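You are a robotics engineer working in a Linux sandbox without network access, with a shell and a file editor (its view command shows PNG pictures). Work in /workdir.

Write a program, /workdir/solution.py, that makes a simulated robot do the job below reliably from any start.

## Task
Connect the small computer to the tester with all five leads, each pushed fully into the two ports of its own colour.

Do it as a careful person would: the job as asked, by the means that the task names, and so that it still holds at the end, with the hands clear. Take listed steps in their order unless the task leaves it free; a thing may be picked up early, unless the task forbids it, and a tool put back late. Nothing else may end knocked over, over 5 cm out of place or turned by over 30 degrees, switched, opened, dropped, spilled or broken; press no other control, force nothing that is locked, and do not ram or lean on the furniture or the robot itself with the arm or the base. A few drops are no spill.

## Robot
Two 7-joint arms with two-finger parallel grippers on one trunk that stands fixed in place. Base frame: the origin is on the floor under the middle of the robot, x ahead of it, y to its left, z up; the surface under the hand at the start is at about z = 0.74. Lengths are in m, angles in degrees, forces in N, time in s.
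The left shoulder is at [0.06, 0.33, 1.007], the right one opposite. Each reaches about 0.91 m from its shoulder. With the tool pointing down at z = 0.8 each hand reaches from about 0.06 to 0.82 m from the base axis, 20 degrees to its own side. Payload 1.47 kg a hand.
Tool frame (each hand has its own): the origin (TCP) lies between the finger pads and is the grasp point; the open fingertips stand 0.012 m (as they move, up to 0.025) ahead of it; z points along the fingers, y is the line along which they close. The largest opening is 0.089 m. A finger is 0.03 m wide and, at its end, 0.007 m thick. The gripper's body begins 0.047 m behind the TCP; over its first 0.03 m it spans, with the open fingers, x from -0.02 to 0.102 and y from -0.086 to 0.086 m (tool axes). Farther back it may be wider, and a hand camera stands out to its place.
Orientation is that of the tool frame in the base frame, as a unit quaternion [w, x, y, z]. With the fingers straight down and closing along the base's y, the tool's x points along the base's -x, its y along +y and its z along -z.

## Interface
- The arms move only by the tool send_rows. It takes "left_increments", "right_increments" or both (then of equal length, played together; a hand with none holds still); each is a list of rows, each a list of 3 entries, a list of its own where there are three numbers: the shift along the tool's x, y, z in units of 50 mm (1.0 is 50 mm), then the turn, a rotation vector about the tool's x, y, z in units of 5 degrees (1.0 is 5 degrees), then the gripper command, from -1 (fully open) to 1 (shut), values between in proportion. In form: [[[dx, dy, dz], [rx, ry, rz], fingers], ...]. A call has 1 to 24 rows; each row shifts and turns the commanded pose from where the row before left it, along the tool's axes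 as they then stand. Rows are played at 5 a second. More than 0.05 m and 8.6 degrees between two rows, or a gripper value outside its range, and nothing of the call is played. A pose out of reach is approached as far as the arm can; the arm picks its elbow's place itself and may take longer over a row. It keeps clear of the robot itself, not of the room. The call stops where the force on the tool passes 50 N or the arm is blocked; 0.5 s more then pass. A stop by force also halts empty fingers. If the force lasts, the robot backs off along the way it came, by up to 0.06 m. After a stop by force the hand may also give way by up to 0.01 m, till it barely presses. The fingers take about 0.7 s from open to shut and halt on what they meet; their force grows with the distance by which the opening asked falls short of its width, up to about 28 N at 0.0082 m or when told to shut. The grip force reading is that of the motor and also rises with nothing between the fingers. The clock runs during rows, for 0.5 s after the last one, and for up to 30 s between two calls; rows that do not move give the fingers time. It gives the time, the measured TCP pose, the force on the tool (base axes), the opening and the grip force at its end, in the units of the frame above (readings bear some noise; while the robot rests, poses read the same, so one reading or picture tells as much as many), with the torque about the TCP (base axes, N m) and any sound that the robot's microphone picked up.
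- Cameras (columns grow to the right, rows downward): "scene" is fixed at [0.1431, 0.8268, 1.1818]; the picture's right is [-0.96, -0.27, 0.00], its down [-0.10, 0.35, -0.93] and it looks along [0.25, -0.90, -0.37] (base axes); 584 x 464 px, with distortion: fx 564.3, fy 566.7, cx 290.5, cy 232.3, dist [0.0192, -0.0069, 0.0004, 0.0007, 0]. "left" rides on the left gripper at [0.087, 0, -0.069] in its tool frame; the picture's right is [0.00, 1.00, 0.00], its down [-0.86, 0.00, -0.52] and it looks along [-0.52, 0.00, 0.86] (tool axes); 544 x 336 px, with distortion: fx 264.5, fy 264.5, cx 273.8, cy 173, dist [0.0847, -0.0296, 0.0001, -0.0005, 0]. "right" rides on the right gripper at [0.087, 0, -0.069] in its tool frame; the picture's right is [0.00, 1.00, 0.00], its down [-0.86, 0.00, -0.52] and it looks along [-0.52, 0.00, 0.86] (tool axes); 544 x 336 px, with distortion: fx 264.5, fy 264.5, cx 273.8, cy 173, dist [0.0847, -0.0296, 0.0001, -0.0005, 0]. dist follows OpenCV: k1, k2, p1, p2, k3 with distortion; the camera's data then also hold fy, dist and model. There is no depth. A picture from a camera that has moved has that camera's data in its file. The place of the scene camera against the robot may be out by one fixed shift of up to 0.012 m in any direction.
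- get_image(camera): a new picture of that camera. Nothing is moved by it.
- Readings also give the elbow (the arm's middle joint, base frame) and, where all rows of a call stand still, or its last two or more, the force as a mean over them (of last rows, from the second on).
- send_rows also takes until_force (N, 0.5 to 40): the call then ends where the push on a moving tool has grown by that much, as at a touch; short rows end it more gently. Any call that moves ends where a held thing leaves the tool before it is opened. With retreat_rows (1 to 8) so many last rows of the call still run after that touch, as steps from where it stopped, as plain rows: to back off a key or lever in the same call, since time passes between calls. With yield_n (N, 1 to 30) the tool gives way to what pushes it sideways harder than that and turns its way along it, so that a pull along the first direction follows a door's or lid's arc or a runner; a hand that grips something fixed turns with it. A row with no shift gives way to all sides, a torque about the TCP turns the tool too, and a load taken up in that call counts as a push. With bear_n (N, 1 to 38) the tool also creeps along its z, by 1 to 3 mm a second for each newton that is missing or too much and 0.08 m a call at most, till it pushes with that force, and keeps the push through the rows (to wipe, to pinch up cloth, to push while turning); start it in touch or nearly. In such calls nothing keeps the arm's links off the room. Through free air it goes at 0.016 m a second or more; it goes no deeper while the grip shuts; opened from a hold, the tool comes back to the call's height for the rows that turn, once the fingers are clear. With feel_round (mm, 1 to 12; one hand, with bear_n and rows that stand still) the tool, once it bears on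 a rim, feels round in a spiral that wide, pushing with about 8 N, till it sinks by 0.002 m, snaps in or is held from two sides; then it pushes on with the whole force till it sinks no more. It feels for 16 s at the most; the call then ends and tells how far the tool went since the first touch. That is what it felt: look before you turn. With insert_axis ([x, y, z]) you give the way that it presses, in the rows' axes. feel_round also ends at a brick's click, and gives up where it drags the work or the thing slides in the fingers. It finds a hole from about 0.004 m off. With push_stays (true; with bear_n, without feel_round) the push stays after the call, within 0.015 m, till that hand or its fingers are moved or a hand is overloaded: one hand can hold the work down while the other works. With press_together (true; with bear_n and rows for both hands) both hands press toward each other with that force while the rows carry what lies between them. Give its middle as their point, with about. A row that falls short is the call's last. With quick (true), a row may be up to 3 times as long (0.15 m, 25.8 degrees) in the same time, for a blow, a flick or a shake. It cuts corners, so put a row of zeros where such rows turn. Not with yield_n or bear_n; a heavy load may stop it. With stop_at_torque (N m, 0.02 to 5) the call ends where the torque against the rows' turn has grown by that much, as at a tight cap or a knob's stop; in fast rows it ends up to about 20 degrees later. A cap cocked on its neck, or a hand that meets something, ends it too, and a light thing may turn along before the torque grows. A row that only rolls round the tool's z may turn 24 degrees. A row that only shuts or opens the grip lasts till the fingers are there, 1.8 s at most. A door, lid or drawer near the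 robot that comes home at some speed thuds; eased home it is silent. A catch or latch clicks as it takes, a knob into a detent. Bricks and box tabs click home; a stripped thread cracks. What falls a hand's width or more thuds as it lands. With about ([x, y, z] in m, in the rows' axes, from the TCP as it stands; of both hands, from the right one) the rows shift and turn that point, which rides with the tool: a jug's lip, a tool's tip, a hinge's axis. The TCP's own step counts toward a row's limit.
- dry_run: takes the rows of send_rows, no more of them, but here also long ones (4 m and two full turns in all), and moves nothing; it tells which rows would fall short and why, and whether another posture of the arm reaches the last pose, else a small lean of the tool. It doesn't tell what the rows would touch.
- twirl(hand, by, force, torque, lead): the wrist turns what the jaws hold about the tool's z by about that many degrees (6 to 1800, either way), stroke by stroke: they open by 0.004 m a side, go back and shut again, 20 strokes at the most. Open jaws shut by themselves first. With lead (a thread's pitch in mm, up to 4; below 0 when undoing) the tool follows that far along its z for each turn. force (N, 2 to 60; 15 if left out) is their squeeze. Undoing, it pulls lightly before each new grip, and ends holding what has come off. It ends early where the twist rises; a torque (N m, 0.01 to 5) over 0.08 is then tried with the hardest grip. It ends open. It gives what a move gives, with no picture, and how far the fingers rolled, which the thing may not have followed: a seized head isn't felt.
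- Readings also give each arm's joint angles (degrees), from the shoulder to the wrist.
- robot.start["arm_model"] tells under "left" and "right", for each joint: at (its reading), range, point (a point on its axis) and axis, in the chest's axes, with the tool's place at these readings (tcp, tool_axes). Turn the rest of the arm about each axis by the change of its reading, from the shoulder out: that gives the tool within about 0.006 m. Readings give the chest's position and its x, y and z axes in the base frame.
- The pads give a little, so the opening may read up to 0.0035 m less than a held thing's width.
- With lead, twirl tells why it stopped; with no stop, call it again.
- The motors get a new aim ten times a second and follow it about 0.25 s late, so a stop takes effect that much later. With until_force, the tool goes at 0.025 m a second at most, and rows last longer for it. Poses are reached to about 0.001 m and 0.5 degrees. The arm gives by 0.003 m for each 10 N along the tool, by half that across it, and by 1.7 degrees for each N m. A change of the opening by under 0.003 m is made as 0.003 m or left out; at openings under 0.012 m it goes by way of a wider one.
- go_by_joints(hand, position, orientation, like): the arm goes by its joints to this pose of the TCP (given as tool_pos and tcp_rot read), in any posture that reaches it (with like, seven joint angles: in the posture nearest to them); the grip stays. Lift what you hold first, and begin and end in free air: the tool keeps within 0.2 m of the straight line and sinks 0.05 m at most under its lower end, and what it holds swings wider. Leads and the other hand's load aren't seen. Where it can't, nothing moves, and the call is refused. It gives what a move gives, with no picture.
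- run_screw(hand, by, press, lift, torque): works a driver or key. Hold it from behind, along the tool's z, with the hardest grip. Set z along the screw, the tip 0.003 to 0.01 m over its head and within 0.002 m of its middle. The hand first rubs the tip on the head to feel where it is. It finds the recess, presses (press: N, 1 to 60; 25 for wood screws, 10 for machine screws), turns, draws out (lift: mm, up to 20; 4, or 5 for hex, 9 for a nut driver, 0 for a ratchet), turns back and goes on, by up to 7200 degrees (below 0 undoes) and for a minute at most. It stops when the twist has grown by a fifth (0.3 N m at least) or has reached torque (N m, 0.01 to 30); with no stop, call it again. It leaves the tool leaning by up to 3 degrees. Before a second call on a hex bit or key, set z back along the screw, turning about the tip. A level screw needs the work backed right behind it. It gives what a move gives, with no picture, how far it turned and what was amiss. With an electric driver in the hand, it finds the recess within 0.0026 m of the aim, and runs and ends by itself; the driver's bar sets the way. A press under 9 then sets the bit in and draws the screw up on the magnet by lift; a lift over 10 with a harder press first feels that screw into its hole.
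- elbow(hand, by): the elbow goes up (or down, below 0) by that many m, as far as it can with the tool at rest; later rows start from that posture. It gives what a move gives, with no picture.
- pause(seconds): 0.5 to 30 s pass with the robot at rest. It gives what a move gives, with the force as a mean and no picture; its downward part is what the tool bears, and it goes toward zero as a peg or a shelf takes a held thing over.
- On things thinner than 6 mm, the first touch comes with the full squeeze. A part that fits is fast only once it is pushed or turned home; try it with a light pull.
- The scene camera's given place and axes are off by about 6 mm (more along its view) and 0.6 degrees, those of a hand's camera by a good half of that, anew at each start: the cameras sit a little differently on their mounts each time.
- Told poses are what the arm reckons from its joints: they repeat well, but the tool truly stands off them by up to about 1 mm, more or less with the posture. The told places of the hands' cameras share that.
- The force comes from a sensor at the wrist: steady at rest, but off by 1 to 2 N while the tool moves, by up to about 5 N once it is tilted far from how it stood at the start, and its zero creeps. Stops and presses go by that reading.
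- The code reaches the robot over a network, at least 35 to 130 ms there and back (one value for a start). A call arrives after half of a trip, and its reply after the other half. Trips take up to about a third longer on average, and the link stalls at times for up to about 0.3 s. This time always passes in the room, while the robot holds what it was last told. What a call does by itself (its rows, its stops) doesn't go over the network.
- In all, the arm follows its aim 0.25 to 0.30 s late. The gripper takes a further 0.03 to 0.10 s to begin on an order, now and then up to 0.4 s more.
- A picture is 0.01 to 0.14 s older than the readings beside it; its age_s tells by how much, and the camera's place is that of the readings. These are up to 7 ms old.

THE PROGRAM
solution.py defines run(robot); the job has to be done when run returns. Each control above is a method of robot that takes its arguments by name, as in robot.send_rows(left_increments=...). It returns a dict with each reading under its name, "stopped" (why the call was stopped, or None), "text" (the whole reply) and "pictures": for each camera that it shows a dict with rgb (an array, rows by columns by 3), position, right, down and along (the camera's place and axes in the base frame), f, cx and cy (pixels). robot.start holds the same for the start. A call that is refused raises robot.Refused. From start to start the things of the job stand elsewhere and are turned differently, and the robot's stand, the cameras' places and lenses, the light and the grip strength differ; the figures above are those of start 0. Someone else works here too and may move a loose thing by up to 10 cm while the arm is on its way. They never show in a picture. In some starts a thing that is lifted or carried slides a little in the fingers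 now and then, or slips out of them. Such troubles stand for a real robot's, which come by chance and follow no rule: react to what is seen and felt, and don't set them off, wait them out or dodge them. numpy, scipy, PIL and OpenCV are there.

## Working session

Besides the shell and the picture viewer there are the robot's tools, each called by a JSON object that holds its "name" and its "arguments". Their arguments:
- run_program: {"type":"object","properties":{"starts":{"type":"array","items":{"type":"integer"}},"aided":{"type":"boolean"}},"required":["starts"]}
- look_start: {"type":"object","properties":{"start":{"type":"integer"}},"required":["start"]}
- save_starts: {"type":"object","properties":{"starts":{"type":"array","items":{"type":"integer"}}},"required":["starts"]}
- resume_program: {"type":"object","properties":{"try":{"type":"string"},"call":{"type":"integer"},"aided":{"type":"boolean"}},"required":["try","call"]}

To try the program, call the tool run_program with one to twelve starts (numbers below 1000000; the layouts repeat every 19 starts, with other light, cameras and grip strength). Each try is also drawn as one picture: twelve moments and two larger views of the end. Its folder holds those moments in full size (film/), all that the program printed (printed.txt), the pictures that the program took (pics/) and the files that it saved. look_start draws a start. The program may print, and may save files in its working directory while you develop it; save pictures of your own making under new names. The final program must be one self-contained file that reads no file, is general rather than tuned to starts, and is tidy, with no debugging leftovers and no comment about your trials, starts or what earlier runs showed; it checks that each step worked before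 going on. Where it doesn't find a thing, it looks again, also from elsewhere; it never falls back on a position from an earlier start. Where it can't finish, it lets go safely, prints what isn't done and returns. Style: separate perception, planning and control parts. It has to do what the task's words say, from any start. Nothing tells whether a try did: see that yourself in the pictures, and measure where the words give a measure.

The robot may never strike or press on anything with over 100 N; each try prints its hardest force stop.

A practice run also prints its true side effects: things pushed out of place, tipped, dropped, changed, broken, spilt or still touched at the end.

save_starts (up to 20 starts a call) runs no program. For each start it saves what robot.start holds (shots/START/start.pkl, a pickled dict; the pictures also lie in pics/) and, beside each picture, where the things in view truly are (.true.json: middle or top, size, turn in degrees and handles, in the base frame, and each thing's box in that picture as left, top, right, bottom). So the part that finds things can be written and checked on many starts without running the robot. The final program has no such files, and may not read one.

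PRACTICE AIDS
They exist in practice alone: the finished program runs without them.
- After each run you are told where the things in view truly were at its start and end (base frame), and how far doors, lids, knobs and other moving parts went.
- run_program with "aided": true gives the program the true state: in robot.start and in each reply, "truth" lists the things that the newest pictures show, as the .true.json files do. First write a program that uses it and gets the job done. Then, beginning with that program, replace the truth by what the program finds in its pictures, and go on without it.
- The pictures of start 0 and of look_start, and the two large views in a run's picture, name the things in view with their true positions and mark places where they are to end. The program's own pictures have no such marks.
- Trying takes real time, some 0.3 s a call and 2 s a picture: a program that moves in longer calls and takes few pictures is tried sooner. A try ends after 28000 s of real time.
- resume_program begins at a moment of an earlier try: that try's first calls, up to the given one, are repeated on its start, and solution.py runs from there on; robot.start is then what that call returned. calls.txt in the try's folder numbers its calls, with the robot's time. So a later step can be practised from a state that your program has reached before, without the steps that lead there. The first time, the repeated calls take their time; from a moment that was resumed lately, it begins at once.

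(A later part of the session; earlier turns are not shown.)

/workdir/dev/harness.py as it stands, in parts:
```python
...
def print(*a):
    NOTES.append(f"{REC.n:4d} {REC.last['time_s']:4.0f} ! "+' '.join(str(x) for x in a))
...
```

```bash
cd /workdir; cat src/g_arm.py
```

```text
# ==============================================================================
# Control
# ==============================================================================

class Setback(Exception):
    """A step did not work out; the job goes on from a safe posture."""


class Arm:
    """One arm with its gripper and its camera. aim is the pose that it was last told."""

    def __init__(self, robot, hand):
        self.robot, self.hand, self.side = robot, hand, SIDE[hand]
        self.mount = np.zeros(6)
        self.opening = MAX_OPENING
        self.reading_offset = np.zeros(3)
        self.heard_pop = self.heard_snap = False
        self._read(robot.start)
        self.tare = self.wrench
        self.first_view = self._view(robot.start)

    def _read(self, reply):
        w, x, y, z = reply[f"{self.hand}_tcp_rot"]
        self.pose = Pose(np.array(reply[f"{self.hand}_tool_pos"]) + self.reading_offset,
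                         Rotation.from_quat([x, y, z, w]).as_matrix())
        self.wrench = np.r_[reply[f"{self.hand}_force"], reply[f"{self.hand}_torque"]]
        self.width = reply[f"{self.hand}_width"]
        self.joints = list(reply[f"{self.hand}_joint angles"])
        self.text = reply["text"]
        sounds = "".join(line for line in self.text.splitlines() if line.startswith("heard"))
        self.heard_pop |= "pop" in sounds
        self.heard_snap |= "snap" in sounds

    def _view(self, reply):
        """A picture tells the tool's pose more finely than the readings do."""
        view = View(reply["pictures"][self.hand], self.mount, self.width)
        self.reading_offset = self.reading_offset + view.tool.p - self.pose.p
        self.aim = self.pose = view.tool
        return view

    def _send(self, poses, **options):
        """Play one row for each pose. Returns why the last one was not reached, if it was not."""
        fingers = float(np.clip(1 - 2 * self.opening / MAX_OPENING, -1, 1))
        rows = []
        for before, after in zip([self.aim] + poses, poses):
            step = before.inverse() @ after
            spin = Rotation.from_matrix(step.R).as_rotvec()
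            rows.append([np.round(step.p / 0.05, 6).tolist(),
                         np.round(spin / (5 * DEG), 6).tolist(), fingers])
        try:
            reply = self.robot.send_rows(**{f"{self.hand}_increments": rows}, **options)
        except self.robot.Refused as refusal:
            return f"refused: {refusal}"
        self._read(reply)
        strained = "out of reach" in self.text
        short = not is_near(self.pose, poses[-1], 4 * MM, 7 * DEG)
        stopped = reply["stopped"] or ("out of reach" if strained and short else None)
        self.aim = self.pose if stopped or strained or "bear_n" in options else poses[-1]
        return stopped

    @property
    def holds_something(self):
        return self.opening == 0 and self.width > 0.3 * MM

    @property
    def load(self):
        """The force on the hand, counted from the last call of `zero`."""
        return (self.wrench - self.tare)[:3]

    def moment_about(self, point):
        return (self.wrench - self.tare)[3:] + np.cross(self.pose.p - point, self.load)

    def zero(self):
        """Start to feel and listen afresh."""
        self.tare, self.heard_snap = self.wrench, False

    def look(self):
        return self._view(self.robot.get_image(camera=self.hand))

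    def set_opening(self, opening):
        if opening != self.opening:
            self.opening = opening
            self._send([self.aim])

    def settle(self):
        """Stand still for a moment and take new readings."""
        self._send([self.aim])

    def travel(self, *legs, **options):
        """Follow legs, each a pose and a speed. Returns why the arm stopped early, if it did."""
        poses = [self.aim]
        for end, speed in legs:
            if not np.allclose(np.c_[poses[-1].p, poses[-1].R], np.c_[end.p, end.R], atol=2e-4):
                poses += between(poses[-1], end, self.side, speed * ROW_TIME)
        poses = poses[1:] + poses[1:][-1:]
        for first in range(0, len(poses), 24):
            stopped = self._send(poses[first:first + 24], **options)
            if stopped:
                return stopped
        return None

    def move(self, *waypoints, speed=0.22, **options):
        """Pass through waypoints on a way that has to be free."""
        stopped = self.travel(*((pose, speed) for pose in waypoints), **options)
        if stopped:
            raise Setback(f"the {self.hand} arm fell short: {stopped}")

    def fly(self, pose):
        """Go to a pose, crossing above everything on the table."""
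        if self.is_wound_up:
            self.unwind()
        self.move(*way_over(self.aim, pose))

    def fly_near(self, pose):
        """Fly as near to a pose as the arm can get, if need be from another posture."""
        for last_try in (False, True):
            self.travel(*((waypoint, 0.22) for waypoint in way_over(self.aim, pose)))
            if last_try or is_near(self.pose, pose, 0.12, 30 * DEG):
                return
            self.unwind()

    def look_from(self, pose, opening):
        self.opening = opening
        self.fly_near(pose)
        return self.look()

    def park(self):
        self.fly_near(parking_pose(self.side))

    def lower(self, pose, start=20 * MM):
        """Come down on a pose along the fingers, gently. Returns how far short a touch ended it."""
        self.move(pose.advanced(z=-start))
        self.travel((pose.advanced(z=-6 * MM), 0.025), (pose, 0.01), until_force=4)
        return (pose.p - self.aim.p) @ pose.R[:, 2]

    def rise(self):
        """Draw the fingers back, go up to the safe height and shut them.

        The hand gives way to a cord that it has hooked, so that the cord slips off.
        If the arm has no room to rise, the hand is first set upright.
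        """
        for force in (6, 6, 10, 16):
            if self.aim.p[2] > SAFE_Z - 30 * MM:
                break
            back = self.aim.advanced(z=-30 * MM)
            self.zero()
            stopped = self.travel((back, 0.06), (raised(back, SAFE_Z), 0.12), until_force=force)
            if stopped: print("HOOKED", stopped[:70], self.load, self.aim.p)  #DEV
            if stopped and "force" in stopped:
                pull = self.load * [1, 1, 0]
                slack = self.aim.shifted(40 * MM * pull / max(np.linalg.norm(pull), 2))
                self.travel((slack, 0.06), until_force=force + 4)
            elif stopped:
                self.travel((way_out(self.aim, self.side), 0.06), until_force=force + 4)
        self.set_opening(0.0)

    def push(self, port):
        """Push a plug into a port in small steps until a snap is heard.

        The hand yields to side forces and moments, so that the plug does not wedge. It
        gives up at a force that would shove the device away, or if it is led aside.
        """
        start, wanted, hard_steps = self.pose.p, self.pose.R, 0
        for _ in range(30):
            snapped, force = self.heard_snap, port.R.T @ self.load
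            hard_steps += -force[0] > 18
            led_aside = np.linalg.norm((port.R.T @ (self.pose.p - start))[1:]) > 4 * MM
            if not snapped and (-force[0] > 22 or hard_steps > 3 or led_aside):
                return
            moment = port.R.T @ self.moment_about(port.p) * [0, 1, 1]
            give = port.R @ (moment - np.clip(moment, -0.04, 0.04)) * 8 * DEG
            wanted = Rotation.from_rotvec(give).as_matrix() @ wanted
            step = (port.R @ [1.2, 0.15 * force[1], 0.25 * force[2]] * MM
                    + np.cross(give, self.pose.p - port.p))
            if self._send([Pose(self.aim.p + step, wanted @ self.pose.R.T @ self.aim.R)] * 2) or snapped:
                return

    def tip_up(self, inward):
        """Push in and up on a device's face until it gives way by a few millimetres."""
        start = self.pose.p
        for _ in range(14):
            if (self.pose.p - start) @ inward > 4.5 * MM or self.load @ inward < -18:
                return
            rise = 1.6 if (self.pose.p - start) @ UP < 14 * MM else 0.0
            self.travel((self.aim.shifted((1.5 * inward + rise * UP) * MM), 0.02))

    def holds_fast(self, inward):
        """Try a held plug with a light pull. The hand goes back to it if it does not give."""
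        start = self.aim
        self.travel((start.shifted(-5 * MM * inward), 0.01))
        fast = self.load @ inward > 5
        if fast:
            self.travel((start, 0.02))
        return fast

    def feel_for_hole(self, direction):
        self._send([self.aim] * 4, bear_n=10, feel_round=4,
                   insert_axis=(self.aim.R.T @ direction).tolist())

    def ease_off(self):
        """Take the load off the arm, so that it does not spring when the fingers open."""
        self.travel((self.pose, 0.04))
        if np.linalg.norm(self.load) > 3:
            self.travel((self.aim.shifted(self.load * 0.35 * MM), 0.04))

    @property
    def is_wound_up(self):
        return self.joints[6] > 100 or abs(self.joints[0]) > 100 or abs(self.joints[2]) > 90

    def unwind(self):
        """Go to the parking pose by the joints, into an easy posture.

        The hand swings wide on this way, so it is only taken from high above the table.
        """
        parking = parking_pose(self.side)
        self.travel((raised(self.aim, parking.p[2]), 0.22))
        if self.aim.p[2] < parking.p[2] - 50 * MM:
            self.travel((parking, 0.1), until_force=10)
        if self.aim.p[2] < parking.p[2] - 50 * MM:
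            return
        x, y, z, w = Rotation.from_matrix(parking.R).as_quat()
        try:
            self._read(self.robot.go_by_joints(hand=self.hand, position=parking.p.tolist(),
                                               orientation=[w, x, y, z], like=EASY_JOINTS))
        except self.robot.Refused:
            return
        self.aim = self.pose
```

```bash
cd /workdir; cat src/h_job.py
```

```text
class Worker:
    """One arm with the device on its side. The other arm keeps out of its way, or lends a hand."""

    MAX_STEPS, MAX_TRIES = 25, 6

    def __init__(self, arm, other_arm, panel, panels):
        self.arm, self.other_arm, self.side = arm, other_arm, arm.side
        self.panel, self.panels = panel, panels
        self.tried = {colour: [] for colour in COLOURS}
        self.tries, self.misses = Counter(), Counter()
        self.views, self.plugs, self.false_spots = [], [], []

    # ---- The job, step by step -----------------------------------------------

    def repeat(self, step, limit):
        """Do a step again and again while it finds work. Returns how often it did."""
        self.other_arm.park()
        for count in range(limit):
            if self.arm.is_wound_up:
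                self.arm.unwind()
            try:
                if not step():
                    return count
            except Setback as setback:
                print(setback)
                self.let_go()
        return limit

    def calibrate(self):
        """Measure the camera's mount and the panel's place together. Tells whether to do it again."""
        self.arm.robot.tag = "cal"  #DEV
        views = [self.arm.look_from(pose, MAX_OPENING)
                 for pose in calibration_poses(self.panel, self.side)]
        mount, place, share = fit_mount(views, self.panel)
        note(self, f"calibrated {share:.2f}")  #DEV
        if share < 0.45:
            self.check_panel()
            return True
        self.arm.mount, self.panel.place = mount, on_table(place)
        views[0].camera = views[0].mounted(mount)
        self.panel.height = case_height(views[0], self.panel)
        return False

    def free_a_cord(self):
        """Peel a cord out from under the device. Tells whether there was one."""
        for view, plug in self.survey([c for c in COLOURS if c not in self.panel.plugged]):
            if is_caught(plug, self.panel):
                clutter = clutter_map(view, plug)
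                grasps = [*pinches(view, clutter, plug)]
                grasps += [replace(grasp, cost=grasp.cost + 70)
                           for grasp in square_grasps(view, clutter, plug)]
                grasp = cheapest(grasps, self.side, self.panels, self.tried[plug.colour])
                if grasp:
                    self.peel(grasp)
                    return True
        return False

    def connect_a_plug(self):
        """Check the ports and take one step toward filling them. Tells whether there was work."""
        if not self.check_panel():
            return False
        waiting = [colour for colour in self.panel.open_ports[::self.side]
                   if self.tries[colour] < self.MAX_TRIES]
        if not waiting:
            return False
        for colour in waiting:
            if colour in self.panel.hanging:
                self.tries[colour] += 2
                self.press_home(colour)
                return True
        options = [best_grasp(view, plug, self.side, self.panels, self.tried[plug.colour])
                   for view, plug in self.survey(waiting)]
        grasps = [grasp for grasp in options if grasp]
        note(self, "survey", len(self.views), [f"{p.colour[0]}{p.score:.1f}" + (f"{g.style[:2]}{g.cost:.0f}" if g else "NO") for p, g in zip(self.plugs, options)])  #DEV
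        buried = [plug for plug, grasp in zip(self.plugs, options)
                  if not grasp and plug.score > SURE_SCORE and self.tries[plug.colour] < 4]
        if buried or not grasps:
            colour = buried[0].colour if buried else min(waiting, key=self.tries.__getitem__)
            self.tries[colour] += 2
            self.tug(colour)
            return True
        grasp = next_grasp(grasps, self.panel, self.side)
        self.tries[grasp.plug.colour] += 1
        self.handle(grasp)
        return True

    def handle(self, grasp):
        """Seat a plug if it can be held squarely; otherwise make it lie better."""
        colour = grasp.plug.colour
        if grasp.style == "square":
            grasp = self.look_closer(grasp)
        note(self, "DO", colour, grasp.style, f"cost {grasp.cost:.0f} slide {np.linalg.norm(grasp.slide) / MM:.0f} at", np.round(grasp.plug.middle[:2] / MM), round(grasp.plug.pose.heading / DEG))  #DEV
        self.reach(grasp)
        if grasp.style == "pinch":
            self.move_aside(grasp.plug, self.grip(grasp))
        elif grasp.style == "square":
            held = self.square_up(colour, self.grip(grasp))
            self.seat(colour, held)
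            if self.arm.holds_something:
                self.tried[colour] = []
                self.move_aside(grasp.plug, held)
        self.let_go()

    # ---- Looking -------------------------------------------------------------

    def check_panel(self):
        """See where the panel stands and how deep its plugs sit. Tells whether it was seen.

        A plug that snapped in and has stood two more pushes is home, however it looks.
        """
        if self.arm.heard_pop or self.other_arm.heard_pop:
            self.arm.heard_pop = self.other_arm.heard_pop = False
            for panel in self.panels:
                panel.latched.clear()
        panel, readings = self.panel, []
        limits = {colour: SEATED_GAP if panel.latched.get(colour, 0) < 2 else np.inf
                  for colour in panel.plugged | set(panel.latched)}
        for pose in inspection_poses(panel, self.side) + panel_search_poses(self.side):
            self.arm.robot.tag = "inspect"  #DEV
            view = self.arm.look_from(pose, MAX_OPENING)
            place = track_panel(view, panel, 2 * PANEL_EDGES)
            if place is not None:
                if np.linalg.norm(place[:2] - panel.place[:2]) > 2.5 * MM: note(self, "panel moved", (place - panel.place) * [1e3, 1e3, 1e3, 57.3])  #DEV
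                panel.place = place
                readings.append([port_gap(view, panel, colour) for colour in COLOURS])
                gaps = dict(zip(COLOURS, np.median(readings, axis=0)))
                out = {colour for colour, limit in limits.items() if gaps[colour] >= limit}
                if not out or len(readings) == 3:
                    break
                note(self, "odd gaps", np.array(readings[-1]) / MM, panel.plugged)  #DEV
        if not readings:
            print(f"the {self.arm.hand} hand does not see its panel")
            return False
        panel.hanging = {colour: gaps[colour] for colour in out if np.isfinite(gaps[colour])}
        panel.plugged = set(limits) - out | set(panel.hanging)
        return True

    def survey(self, colours):
        """Look over the mat. Returns a view and a plug for each of the colours that is found."""
        best, self.views = {}, []
        for pose in survey_poses(self.panel, self.side):
            self.arm.robot.tag = "over"  #DEV
            view = self.arm.look_from(pose, 0.0)
            self.views.append(view)
            for plug in find_plugs(view, self.panels, colours):
                doubted = any(np.linalg.norm(plug.middle - spot) < 15 * MM for spot in self.false_spots)
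                own = sidedness(plug, self.side, self.panels)
                rank = plug.score - 0.2 * doubted - 0.3 * (own < 0)
                if own > -0.12 and (plug.colour not in best or rank > best[plug.colour][0]):
                    best[plug.colour] = rank, view, plug
            sure = [plug.middle for rank, _, plug in best.values() if rank > SURE_SCORE]
            cord_needed = bool(sure) and clearance(np.array(sure), self.panels) < 45 * MM
            if len(sure) == len(colours) and len(self.views) > 1 + cord_needed:
                break
        sightings = [best[colour][1:] for colour in colours if colour in best]
        self.plugs = [plug for _, plug in sightings]
        for plug in self.plugs:
            plug.cord = trace_cord(self.views, plug, self.panels)
        return sightings

    def look_closer(self, grasp):
        """Measure a plug from just above it and plan the square grasp anew."""
        plug, tried = grasp.plug, self.tried[grasp.plug.colour]
        self.arm.robot.tag = "close " + plug.colour  #DEV
        view = self.arm.look_from(close_look_pose(grasp.tool, grasp.opening, self.panels),
                                  grasp.opening)
        yaws = plug.pose.heading + np.r_[-20:21:10, 160:201:20] * DEG
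        found = locate_on_mat(view, plug.colour, plug.middle, yaws, 12 * MM,
                              hidden_mask(view, self.panels))
        if found.score < LIKELY_SCORE:
            self.false_spots.append(plug.middle)
            tried.append(grasp)
            raise Setback(f"the {plug.colour} plug is not where it was seen")
        found.cord = plug.cord
        closer = cheapest(square_grasps(view, clutter_map(view, found), found), self.side,
                          self.panels, tried)
        if closer is None:
            tried.append(grasp)
            raise Setback(f"there is no room for the hand at the {plug.colour} plug")
        return closer

    def sight_port(self, colour):
        self.arm.robot.tag = "AB " + colour  #DEV
        place = track_panel(self.arm.look(), self.panel, PANEL_EDGES)
        if place is not None and np.linalg.norm(place[:2] - self.panel.place[:2]) > 2.5 * MM: note(self, "panel moved", (place - self.panel.place) * [1e3, 1e3, 1e3, 57.3])  #DEV
        if place is not None:
            self.panel.place = place
        else: note(self, "panel unseen")  #DEV
        return self.panel.port(colour)

    # ---- Handling leads on the mat -------------------------------------------

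    def reach(self, grasp):
        """Land the fingers on the mat and slide them to where the grasp ends."""
        arm, above = self.arm, grasp.landing.advanced(z=-0.07)
        self.tried[grasp.plug.colour].append(grasp)
        if grasp.style == "square" and abs(wrap(arm.aim.heading - above.heading)) < 30 * DEG:
            arm.set_opening(grasp.opening)
            arm.move(above)
        else:
            arm.opening = grasp.opening
            arm.fly(above)
        short = arm.lower(grasp.landing)
        if short > 2 * MM: note(self, f"short {short / MM:.1f}")  #DEV
        if short > 5 * MM:
            raise Setback(f"something is in the way at the {grasp.plug.colour} plug")
        if grasp.slide.any():
            start = arm.aim
            if arm.travel((start.shifted(grasp.slide), 0.06), until_force=8):
                way_back = start.p - arm.aim.p
                arm.move(arm.aim.shifted(way_back / max(np.linalg.norm(way_back) / 0.025, 1)))
                raise Setback(f"the {grasp.plug.colour} lead is held back")

    def drag(self, *waypoints, force=5):
        """Move a lead along, giving up if it is held back."""
        self.arm.move(*waypoints, speed=0.06, until_force=force)

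    def grip(self, grasp):
        """Shut the fingers on a lead. Returns the plug's pose in the tool frame."""
        arm, plug = self.arm, grasp.plug
        arm.set_opening(0.0)
        if grasp.style == "pinch": note(self, f"pinch w {arm.width / MM:.1f}")  #DEV
        if not arm.holds_something:
            raise Setback(f"the fingers missed the {plug.colour} lead")
        if grasp.style == "square":
            return centred_in_hand(arm.pose, plug)
        return arm.pose.inverse() @ plug.pose

    def carry(self, end, held):
        arm, width = self.arm, self.arm.width
        self.drag(*carrying_way(arm.aim, end, self.side, held, self.panels))
        if arm.width < width - 1.5 * MM or not arm.holds_something:
            raise Setback("the lead slipped out of the fingers")

    def move_aside(self, plug, held):
        """Bring a held plug over a clear place near where it lay."""
        others = [other for other in self.plugs if other.colour != plug.colour]
        place = clear_place(self.views, plug, held, others, self.side, self.panels)
        note(self, "aside", np.round((place.p - plug.pose.p)[:2] / MM))  #DEV
        self.carry((place @ held.inverse()).shifted(UP * (PORT_HEIGHT + 5 * MM)), held)

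    def tug(self, colour):
        """Draw a plug that is out of sight or out of reach into the open by its cord."""
        found = find_stretches(self.views, colour, self.panels)
        if not found:
            raise Setback(f"the {colour} lead is not seen")
        far_port = self.panels[self.side > 0].port(colour).p
        far_end = max((middle for middle, _ in found), key=lambda p: np.linalg.norm(p - far_port))
        plug = next((plug for plug in self.plugs if plug.colour == colour),
                    Plug(colour, lying_pose(far_end, 0.0)))
        grasp = cheapest(tugs(self.views, plug, found, self.side), self.side, self.panels,
                         self.tried[colour])
        if grasp is None:
            raise Setback(f"there is no room for the hand at the {colour} lead")
        note(self, "TUG", colour, f"cost {grasp.cost:.0f}", np.round(grasp.tool.p[:2] / MM), np.round(plug.middle[:2] / MM))  #DEV
        self.reach(grasp)
        held = self.grip(grasp)
        self.carry(tug_end(self.arm.aim, plug, self.panels), held)
        self.let_go()

    def square_up(self, colour, held):
        """See to it that a plug lies flat between the fingers. Returns its pose in them."""
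        kind, width = KINDS[colour], self.arm.width
        if kind.fits(width) and (kind.is_round or self.misses[colour] % 2 == 0):
            return held
        note(self, "ROLLED", colour, f"{width / MM:.1f}")  #DEV
        self.arm.robot.tag = "bad " + colour; self.arm.look()  #DEV
        if not kind.is_round and kind.height - MM < width < kind.diagonal + MM:
            if not kind.fits(width):
                held = held.advanced(z=axis_rise(kind, width))
            held = self.turn_in_hand(colour, held)
            if kind.fits(self.arm.width):
                return held
        raise Setback(f"the fingers do not hold the {colour} plug squarely")

    def turn_in_hand(self, colour, held):
        """Hold a plug up, and let the other hand roll it by its tip while the fingers are open.

        A twisted cord would roll it back at once if this were done on the mat.
        Returns the plug's pose in the tool frame.
        """
        arm, helper, kind = self.arm, self.other_arm, KINDS[colour]
        meeting, wide = meeting_pose(self.panels, colour, self.side), kind.diagonal + 5 * MM
        upright = Pose(meeting.p - 20 * MM * UP, tool_axes(meeting.heading, GRASP_TILT))
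        self.carry(upright, held)
        self.drag(meeting, force=8)
        plug, quarter = arm.pose @ held, helper.side * 90 * DEG
        note(self, "meeting", arm.joints)  #DEV
        try:
            helper.opening = wide
            helper.fly(tip_pose(plug, quarter).advanced(z=-40 * MM))
            self.arm.robot.tag = "tip"; helper.look()  #DEV
            if helper.lower(tip_pose(plug, quarter)) > 3 * MM:
                raise Setback(f"the other hand does not get at the {colour} plug")
            for roll in (quarter, 0.0):
                helper.set_opening(wide)
                helper.move(tip_pose(plug, roll))
                before = helper.pose
                helper.set_opening(0.0)
                across = before.R[:, 1]
                plug = plug.shifted(2.5 * across * ((helper.pose.p - before.p) @ across))
                note(self, "felt", f"{helper.width / MM:.1f}", (helper.pose.p - before.p) @ before.R / MM)  #DEV
            for _ in range(4):
                helper.move(tip_pose(plug, 0.0))
                helper.set_opening(0.0)
                if not helper.holds_something:
                    raise Setback(f"the other hand missed the {colour} plug")
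                body_width = arm.width
                arm.set_opening(wide)
                helper.settle()
                roll = helper.side * roll_needed(kind, body_width, helper.width)
                helper.move(*(tip_pose(plug, share * roll) for share in np.linspace(0, 1, 13)))
                arm.set_opening(0.0)
                tipw = helper.width  #DEV
                helper.set_opening(wide)
                arm.settle()
                note(self, "turned", f"{roll / DEG:.0f} tip {tipw / MM:.1f} -> {arm.width / MM:.1f}")  #DEV
                self.arm.robot.tag = "turned"; arm.look()  #DEV
                if kind.fits(arm.width):
                    break
            return centred_in_hand(arm.pose, Plug(colour, plug))
        finally:
            arm.set_opening(0.0)
            helper.set_opening(wide)
            helper.travel((helper.aim.advanced(z=-50 * MM), 0.08))
            helper.park()
            arm.travel((upright, 0.06))

    def let_go(self):
        """Set down whatever the fingers hold, and rise with them empty."""
        arm = self.arm
        for _ in range(3):
            if arm.holds_something:
                floor = setting_down(arm.aim, arm.width + 8 * MM, self.panels)
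                arm.travel((raised(floor, arm.aim.p[2]), 0.025), until_force=9)
                arm.travel((Pose(arm.aim.p * [1, 1, 0] + floor.p * UP, arm.aim.R), 0.025), until_force=4)
                roomy = hand_clearance(arm.aim, arm.width + 20 * MM, self.panels) > 0
                arm.set_opening(arm.width + (20 if roomy else 8) * MM)
            arm.rise()
            if not arm.holds_something:
                return
            note(self, "still holding")  #DEV

    def peel(self, grasp):
        """Pull a caught cord out, while the other hand tips the device up off it."""
        arm, helper, plug = self.arm, self.other_arm, grasp.plug
        note(self, "PEEL", plug.colour, grasp.style, f"cost {grasp.cost:.0f}", np.round(plug.middle[:2] / MM))  #DEV
        self.reach(grasp)
        held, inward, touch = self.grip(grasp), self.panel.pose.R[:, 0], tipping_pose(self.panel)
        arm.zero()  #DEV
        try:
            helper.opening = 0.0
            helper.fly(touch.shifted(-18 * MM * inward))
            helper.zero()
            helper.travel((touch.shifted(12 * MM * inward), 0.025), until_force=5)
            touch = helper.pose
            helper.tip_up(inward)
            note(self, "bears", helper.load, (helper.pose.p - touch.p) / MM)  #DEV
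            way = peeling_way(arm.aim, self.panel, self.side)
            arm.travel(*((pose, 0.025) for pose in way), until_force=12)
            note(self, "pulled", arm.load, helper.load, (helper.pose.p - touch.p) / MM)  #DEV
        finally:
            helper.travel((touch.shifted(-3 * MM * inward), 0.01),
                          (touch.shifted(-20 * MM * inward), 0.05))
            helper.park()
        self.tried[plug.colour] = []
        if arm.holds_something:
            self.move_aside(replace(plug, pose=lying_pose(
                plug.middle + (arm.aim.p - grasp.tool.p) * [1, 1, 0], plug.pose.heading)), held)
        self.let_go()

    # ---- Plugging in ---------------------------------------------------------

    def seat(self, colour, held):
        """Bring a held plug to its port and push it in."""
        arm, kind, port = self.arm, KINDS[colour], self.panel.port(colour)
        for gap, above in ((80 * MM, 40 * MM), (38 * MM, 0.0)):
            self.carry(before_port(port, kind, held, gap, above), held)
            port = self.sight_port(colour)
        arm.move(before_port(port, kind, held, 22 * MM), speed=0.05)
        home, inward = port @ held.inverse(), port.R[:, 0]
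        arm.zero()
        arm.travel((before_port(port, kind, held, 3 * MM), 0.025),
                   (home.shifted(-inward * 6 * MM), 0.012), until_force=8)
        if self.misses[colour] % 3 == 2:
            arm.feel_for_hole(inward)
        self.panel.latched.pop(colour, None)
        self.push_in(colour, held)

    def press_home(self, colour):
        """Take hold of a plug that hangs in its port and push it the rest of the way."""
        arm, kind, gap = self.arm, KINDS[colour], min(self.panel.hanging[colour], 6 * MM)
        note(self, "PRESS", colour, gap / MM)  #DEV
        lying = Plug(colour, lying_pose([0.0, 0.0, TABLE_Z + kind.height / 2], 0.0))
        held = square_pose(lying, kind.width).inverse() @ lying.pose
        tool = self.panel.port(colour).advanced(x=-gap) @ held.inverse()
        arm.opening = kind.width + 8 * MM
        arm.fly(tool.advanced(z=-40 * MM))
        if arm.lower(tool) > 3 * MM:
            raise Setback(f"something is in the way at the {colour} port")
        arm.zero()
        arm.set_opening(0.0)
        if not arm.holds_something:
            self.panel.plugged.discard(colour)
            raise Setback(f"the {colour} port is empty")
        self.push_in(colour, held)
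        self.let_go()

    def push_in(self, colour, held):
        """Push a held plug on and let go of it. One that misses its port stays in the fingers."""
        arm, panel, kind = self.arm, self.panel, KINDS[colour]
        port = panel.port(colour)
        inward = port.R[:, 0]
        for attempt in range(3):
            arm.push(port)
            note(self, "home" if arm.heard_snap else "STUCK", np.round(port.R.T @ (arm.pose.p - (port @ held.inverse()).p) / MM, 1), np.round(port.R.T @ arm.load))  #DEV
            arm.ease_off()
            missing = (port.p - (arm.pose @ held).p) @ inward
            is_wedged = colour not in panel.latched and 2 * MM < missing < kind.tip_length - 3 * MM
            if arm.heard_snap or attempt == 2 or not is_wedged:
                break
            arm.set_opening(kind.width + 4 * MM)  # lets the plug line up with its port
            arm.set_opening(0.0)
        if arm.heard_snap:
            panel.latched[colour] = 0
        elif colour in panel.latched:
            panel.latched[colour] += 1
        else:
            self.misses[colour] += 1
            if not arm.holds_fast(inward):
                back = arm.aim.shifted(-(kind.tip_length + 25 * MM) * inward)
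                if not arm.travel((back, 0.025), until_force=8):
                    panel.plugged.discard(colour)
                    return
                arm.ease_off()
            note(self, "HANGS")  #DEV
        panel.plugged.add(colour)
        arm.set_opening(kind.width + 7 * MM)
        arm.travel((arm.aim.shifted(-6 * MM * inward), 0.04))


def find_devices(arms):
    """Look round until both panels are found. Returns them from left to right."""
    panels = []

    def search(view):
        for panel in find_panels(view):
            place, agreeing = fit_panel(view, panel, 5 * MM)
            known = any(np.linalg.norm(place[:2] - other.place[:2]) < 0.15 for other in panels)
            if agreeing > 35 and not known:
                panels.append(replace(panel, place=place))

    for arm in arms:
        search(arm.first_view)
        if arm.is_wound_up:
            arm.unwind()
    for poses in zip(*(panel_search_poses(arm.side) for arm in arms)):
        for arm, pose in zip(arms, poses):
            if len(panels) < 2:
                arm.robot.tag = "search"  #DEV
                search(arm.look_from(pose, MAX_OPENING))
    return sorted(panels[:2], key=lambda panel: -panel.place[1])


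def run(robot):
    left, right = Arm(robot, "left"), Arm(robot, "right")
    panels = find_devices([left, right])
    if len(panels) < 2:
        print("Not done: the two port panels were not found, so no lead is connected.")
        return
    workers = [Worker(left, right, panels[0], panels), Worker(right, left, panels[1], panels)]
    for worker in workers:
        worker.repeat(worker.calibrate, 3)
    robot.log.append(dict(tag="state", panels=[(p.place.copy(), p.colours, p.height) for p in panels], mounts=[left.mount, right.mount]))  #DEV
    for _ in range(4):
        for worker in reversed(workers):
            worker.tries.clear()
            if len(worker.panel.plugged) < len(COLOURS):
                worker.repeat(worker.free_a_cord, 4)
        if not sum(worker.repeat(worker.connect_a_plug, Worker.MAX_STEPS) for worker in workers):
            break
    left.park()
    right.park()
    missing = [f"{colour} at the {'tester' if panel.height == TESTER_HEIGHT else 'computer'}"
               for panel in panels for colour in panel.open_ports]
    print(f"Not plugged in: {', '.join(missing)}." if missing else "All five leads are connected.")
```

View /workdir/out/m.png

```text
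The path /workdir/out/m.png does not exist. Please provide a valid path.
```

```bash
cd /workdir; ls; ls dev; ls -la dev/out 2>/dev/null | tail; cat dev/harness.py; cat dev/g1.py; cat dev/ed.py; nproc
```

```text
dev
pics
runs
shots
solution.py
src
start0
base.py
build.sh
c1.py
e1.py
e2.py
e3.py
e4.py
e5.py
e6.py
e7.py
e8.py
e9.py
ed.py
g1.py
g2.py
g3.py
g4.py
g5.py
g6.py
g7.py
g8.py
h1.py
h2.py
h3.py
harness.py
j1.py
k1.py
k2.py
lib.py
mk.py
mkstate.py
mont.py
n.sh
out
p1.py
p2.py
q1.py
q2.py
q3.py
q4.py
q5.py
q6.py
q7.py
r1.py
r2.py
sheet.py
src_013
src_017
src_021
src_024
src_025
src_028
t1.py
t2.py
t3.py
t4.py
t5.py
t6.py
t7.py
t8.py
t9.py
v1.py
v2.py
v3.py
w1.py
w2.py
x1.py
x2.py
x3.py
x4.py
x5.py
x6.py
x7.py
-rw-r--r-- 1 agent agent 30894375 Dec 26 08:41 over.pkl
-rw-r--r-- 1 agent agent   293205 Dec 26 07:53 rect_left.png
-rw-r--r-- 1 agent agent   324423 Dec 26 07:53 rect_right.png
-rw-r--r-- 1 agent agent  3899877 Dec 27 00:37 rows.pkl
-rw-r--r-- 1 agent agent  2654314 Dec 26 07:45 sheet0.png
-rw-r--r-- 1 agent agent  2857473 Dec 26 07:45 sheet12.png
-rw-r--r-- 1 agent agent  2034776 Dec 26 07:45 sheet16.png
-rw-r--r-- 1 agent agent  2820879 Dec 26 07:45 sheet4.png
-rw-r--r-- 1 agent agent  2672575 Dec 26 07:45 sheet8.png
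-rw-r--r-- 1 agent agent     3652 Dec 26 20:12 state.py

# ---- dev harness ----
import pickle, time as _time, traceback
np.set_printoptions(precision=2,suppress=True,linewidth=170)
NOTES=[]
CAP_CALLS,CAP_TIME,CAP_REAL,T0=900,1700,3500,_time.time()
class Capped(BaseException): pass
def note(w,*a):
    NOTES.append(f"{REC.n:4d} {REC.last['time_s']:4.0f} {w.arm.hand[0]} "+' '.join(str(x) for x in a).replace('np.float64',''))
_print=print
def print(*a):
    NOTES.append(f"{REC.n:4d} {REC.last['time_s']:4.0f} ! "+' '.join(str(x) for x in a))
class Recorder:
    def __init__(s,robot):
        s._r=robot; s.start=robot.start; s.Refused=robot.Refused; s.log=[]; s.n=0; s.last=robot.start; s.tag=''; s.calls=[]
    def __getattr__(s,name):
        f=getattr(s._r,name)
        def call(**k):
            if s.n>=CAP_CALLS or s.last['time_s']>CAP_TIME or _time.time()-T0>CAP_REAL: raise Capped()
            r=f(**k); s.n+=1
            if name=='get_image':
                s.log.append(dict(n=s.n,cam=k['camera'],tag=s.tag,picture=r['pictures'][k['camera']],truth=r.get('truth'),
                    readings={a:b for a,b in s.last.items() if a not in('pictures','truth','arm_model')}))
            else:
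                s.last=r; s.calls.append((s.n,name,k,{a:b for a,b in r.items() if a not in('pictures','truth','arm_model')}))
                h=[l for l in r['text'].splitlines() if l.startswith('heard') and 'snap' not in l]
                if h: print(h)
            return r
        return call
REC=None
_run=run
def run(robot):
    global REC
    REC=Recorder(robot)
    try: _run(REC)
    except (Exception,Capped): print(traceback.format_exc()[-700:].replace(chr(10)," | "))
    finally:
        pickle.dump(REC.log,open('log.pkl','wb')); pickle.dump(REC.calls,open('calls.pkl','wb')); open('notes.txt','w').write('\n'.join(NOTES)+'\n')
        _print(sum(' ! ' in n for n in NOTES)-1,'setbacks;',NOTES[-1][:200])
from lib import *
# g1.py RUN starts: gaps in the last inspection pictures
run=sys.argv[1]; ims=[]
for st in sys.argv[2:]:
    L=pickle.load(open(f'../runs/{run}_start{st}/log.pkl','rb')); S=[e for e in L if e['tag']=='state'][0]; P=[Panel(*p) for p in S['panels']]
    for k,cam in enumerate(('left','right')):
        es=[e for e in L if e['tag']=='inspect' and e['cam']==cam]
        rows=[]
        for e in es:
            v=View(e['picture'],S['mounts'][k],0.0888); pl=track_panel(v,P[k],2*PANEL_EDGES)
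            if pl is None: continue
            P[k].place=pl; rows.append([port_gap(v,P[k],c)/MM for c in COLOURS]); last=v
        R=np.array(rows); 
        print(st,cam[0],' '.join(f"{c[0]}[{np.nanmin(np.where(np.isfinite(R[:,j]),R[:,j],np.nan)):.1f} {np.nanmax(np.where(np.isfinite(R[:,j]),R[:,j],np.nan)):.1f} {R[-1,j]:.1f}]" for j,c in enumerate(COLOURS)))
        c=np.round(last.project(P[k].pose.apply([-0.02,0,0]))).astype(int)
        im=np.asarray(last.rgb).astype(np.uint8)[max(c[1]-45,0):c[1]+45,max(c[0]-135,0):c[0]+135]; im=cv2.resize(im,None,fx=2,fy=2,interpolation=cv2.INTER_CUBIC)
        cv2.putText(im,f"{st} {cam}",(4,14),0,.5,(255,255,255),1); ims.append(im)
tile(ims,4)
def sub(path,a,b):
    s=open(path).read(); assert s.count(a)==1,(path,a[:60],s.count(a)); open(path,'w').write(s.replace(a,b))
def cut(path,a,b,new):
    s=open(path).read(); i=s.index(a); j=s.index(b,i) if b else len(s); open(path,'w').write(s[:i]+new+s[j:])
A,B,C,D,E,G,H=['/workdir/src/'+f for f in 'a_head.py b_view.py c_panel.py d_plug.py e_plan.py g_arm.py h_job.py'.split()]
2
```

View /workdir/dev/out/m.png

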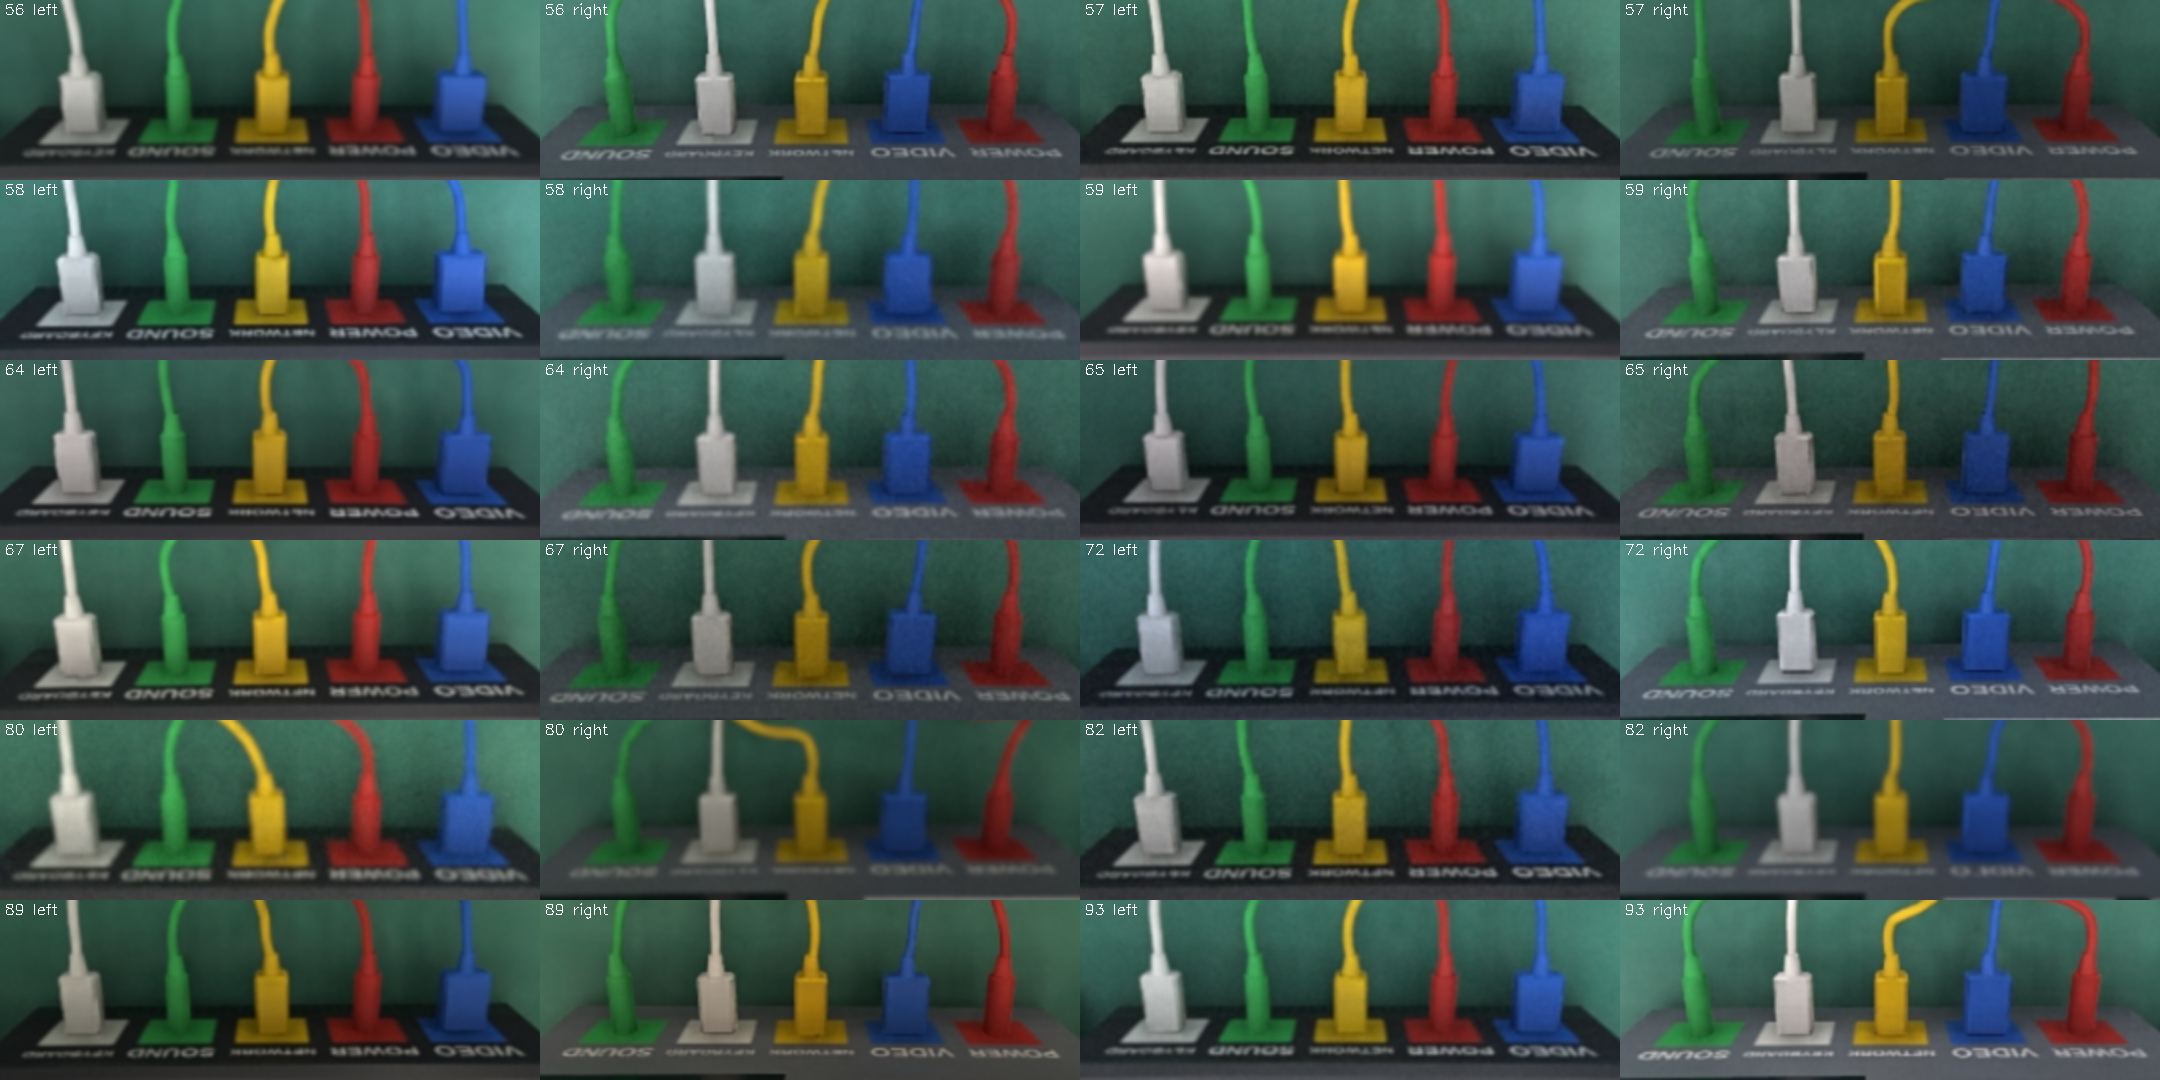

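```bash
cd /workdir; cat src/*.py | grep -v '#DEV$' > /tmp/clean.py; python - <<'E'
import ast,re,collections
s=open('/tmp/clean.py').read(); t=ast.parse(s)
defs=[]
for n in ast.walk(t):
    if isinstance(n,(ast.FunctionDef,ast.ClassDef)): defs.append(n.name)
for n in t.body:
    if isinstance(n,ast.Assign):
        for x in ast.walk(n):
            if isinstance(x,ast.Name) and isinstance(x.ctx,ast.Store): defs.append(x.id)
    if isinstance(n,(ast.Import,ast.ImportFrom)):
        for a in n.names: defs.append(a.asname or a.name)
for d in defs:
    if len(re.findall(r'\b'+re.escape(d)+r'\b',s))<2: print('unused',d)
for f in ast.walk(t):
    if isinstance(f,ast.FunctionDef):
        loads={x.id for x in ast.walk(f) if isinstance(x,ast.Name) and isinstance(x.ctx,ast.Load)}
        for a in f.args.args:
            if a.arg not in loads and a.arg!='self': print('unused arg',f.name,a.arg)
        for x in ast.walk(f):
            if isinstance(x,ast.Name) and isinstance(x.ctx,ast.Store) and x.id not in loads and x.id!='_': print('unused local',f.name,x.id)
attrs=collections.Counter(x.attr for x in ast.walk(t) if isinstance(x,ast.Attribute) and isinstance(x.ctx,ast.Load))
for x in ast.walk(t):
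    if isinstance(x,ast.Attribute) and isinstance(x.ctx,ast.Store) and not attrs[x.attr]: print('unused attr',x.attr)
for i,l in enumerate(s.splitlines(),1):
    if len(l)>100: print(i,len(l),l.strip()[:70])
print(len(s.splitlines()))
E
```

```text
unused __matmul__
325 101 white = view.grey * ramp(view.light / (surround + 0.05), 1.15, 1.45) *
587 101 own, metal = (window((image * (1 - hidden)).astype(np.float32), corner
751 105 own = np.minimum(own, np.where(shown, sample(view.colour[colour].astyp
864 102 body = [box_corners([-21, -52, -77], [21, 52, -47]), box_corners([-38,
865 104 box_corners([-57, -18, -125], [-30, 18, -82]), box_corners([68, -20, -
967 102 yield Grasp(plug, "square", tool, opening, cost + 4 * back + 3 * (4 - 
1015 104 """How far from a lead's axis leaning fingers can reach the mat; None 
1457 105 if self._send([Pose(self.aim.p + step, wanted @ self.pose.R.T @ self.a
1540 102 """Measure the camera's mount and the panel's place together. Tells wh
1648 104 doubted = any(np.linalg.norm(plug.middle - spot) < 15 * MM for spot in
1822 105 arm.travel((Pose(arm.aim.p * [1, 1, 0] + floor.p * UP, arm.aim.R), 0.0
1962
```

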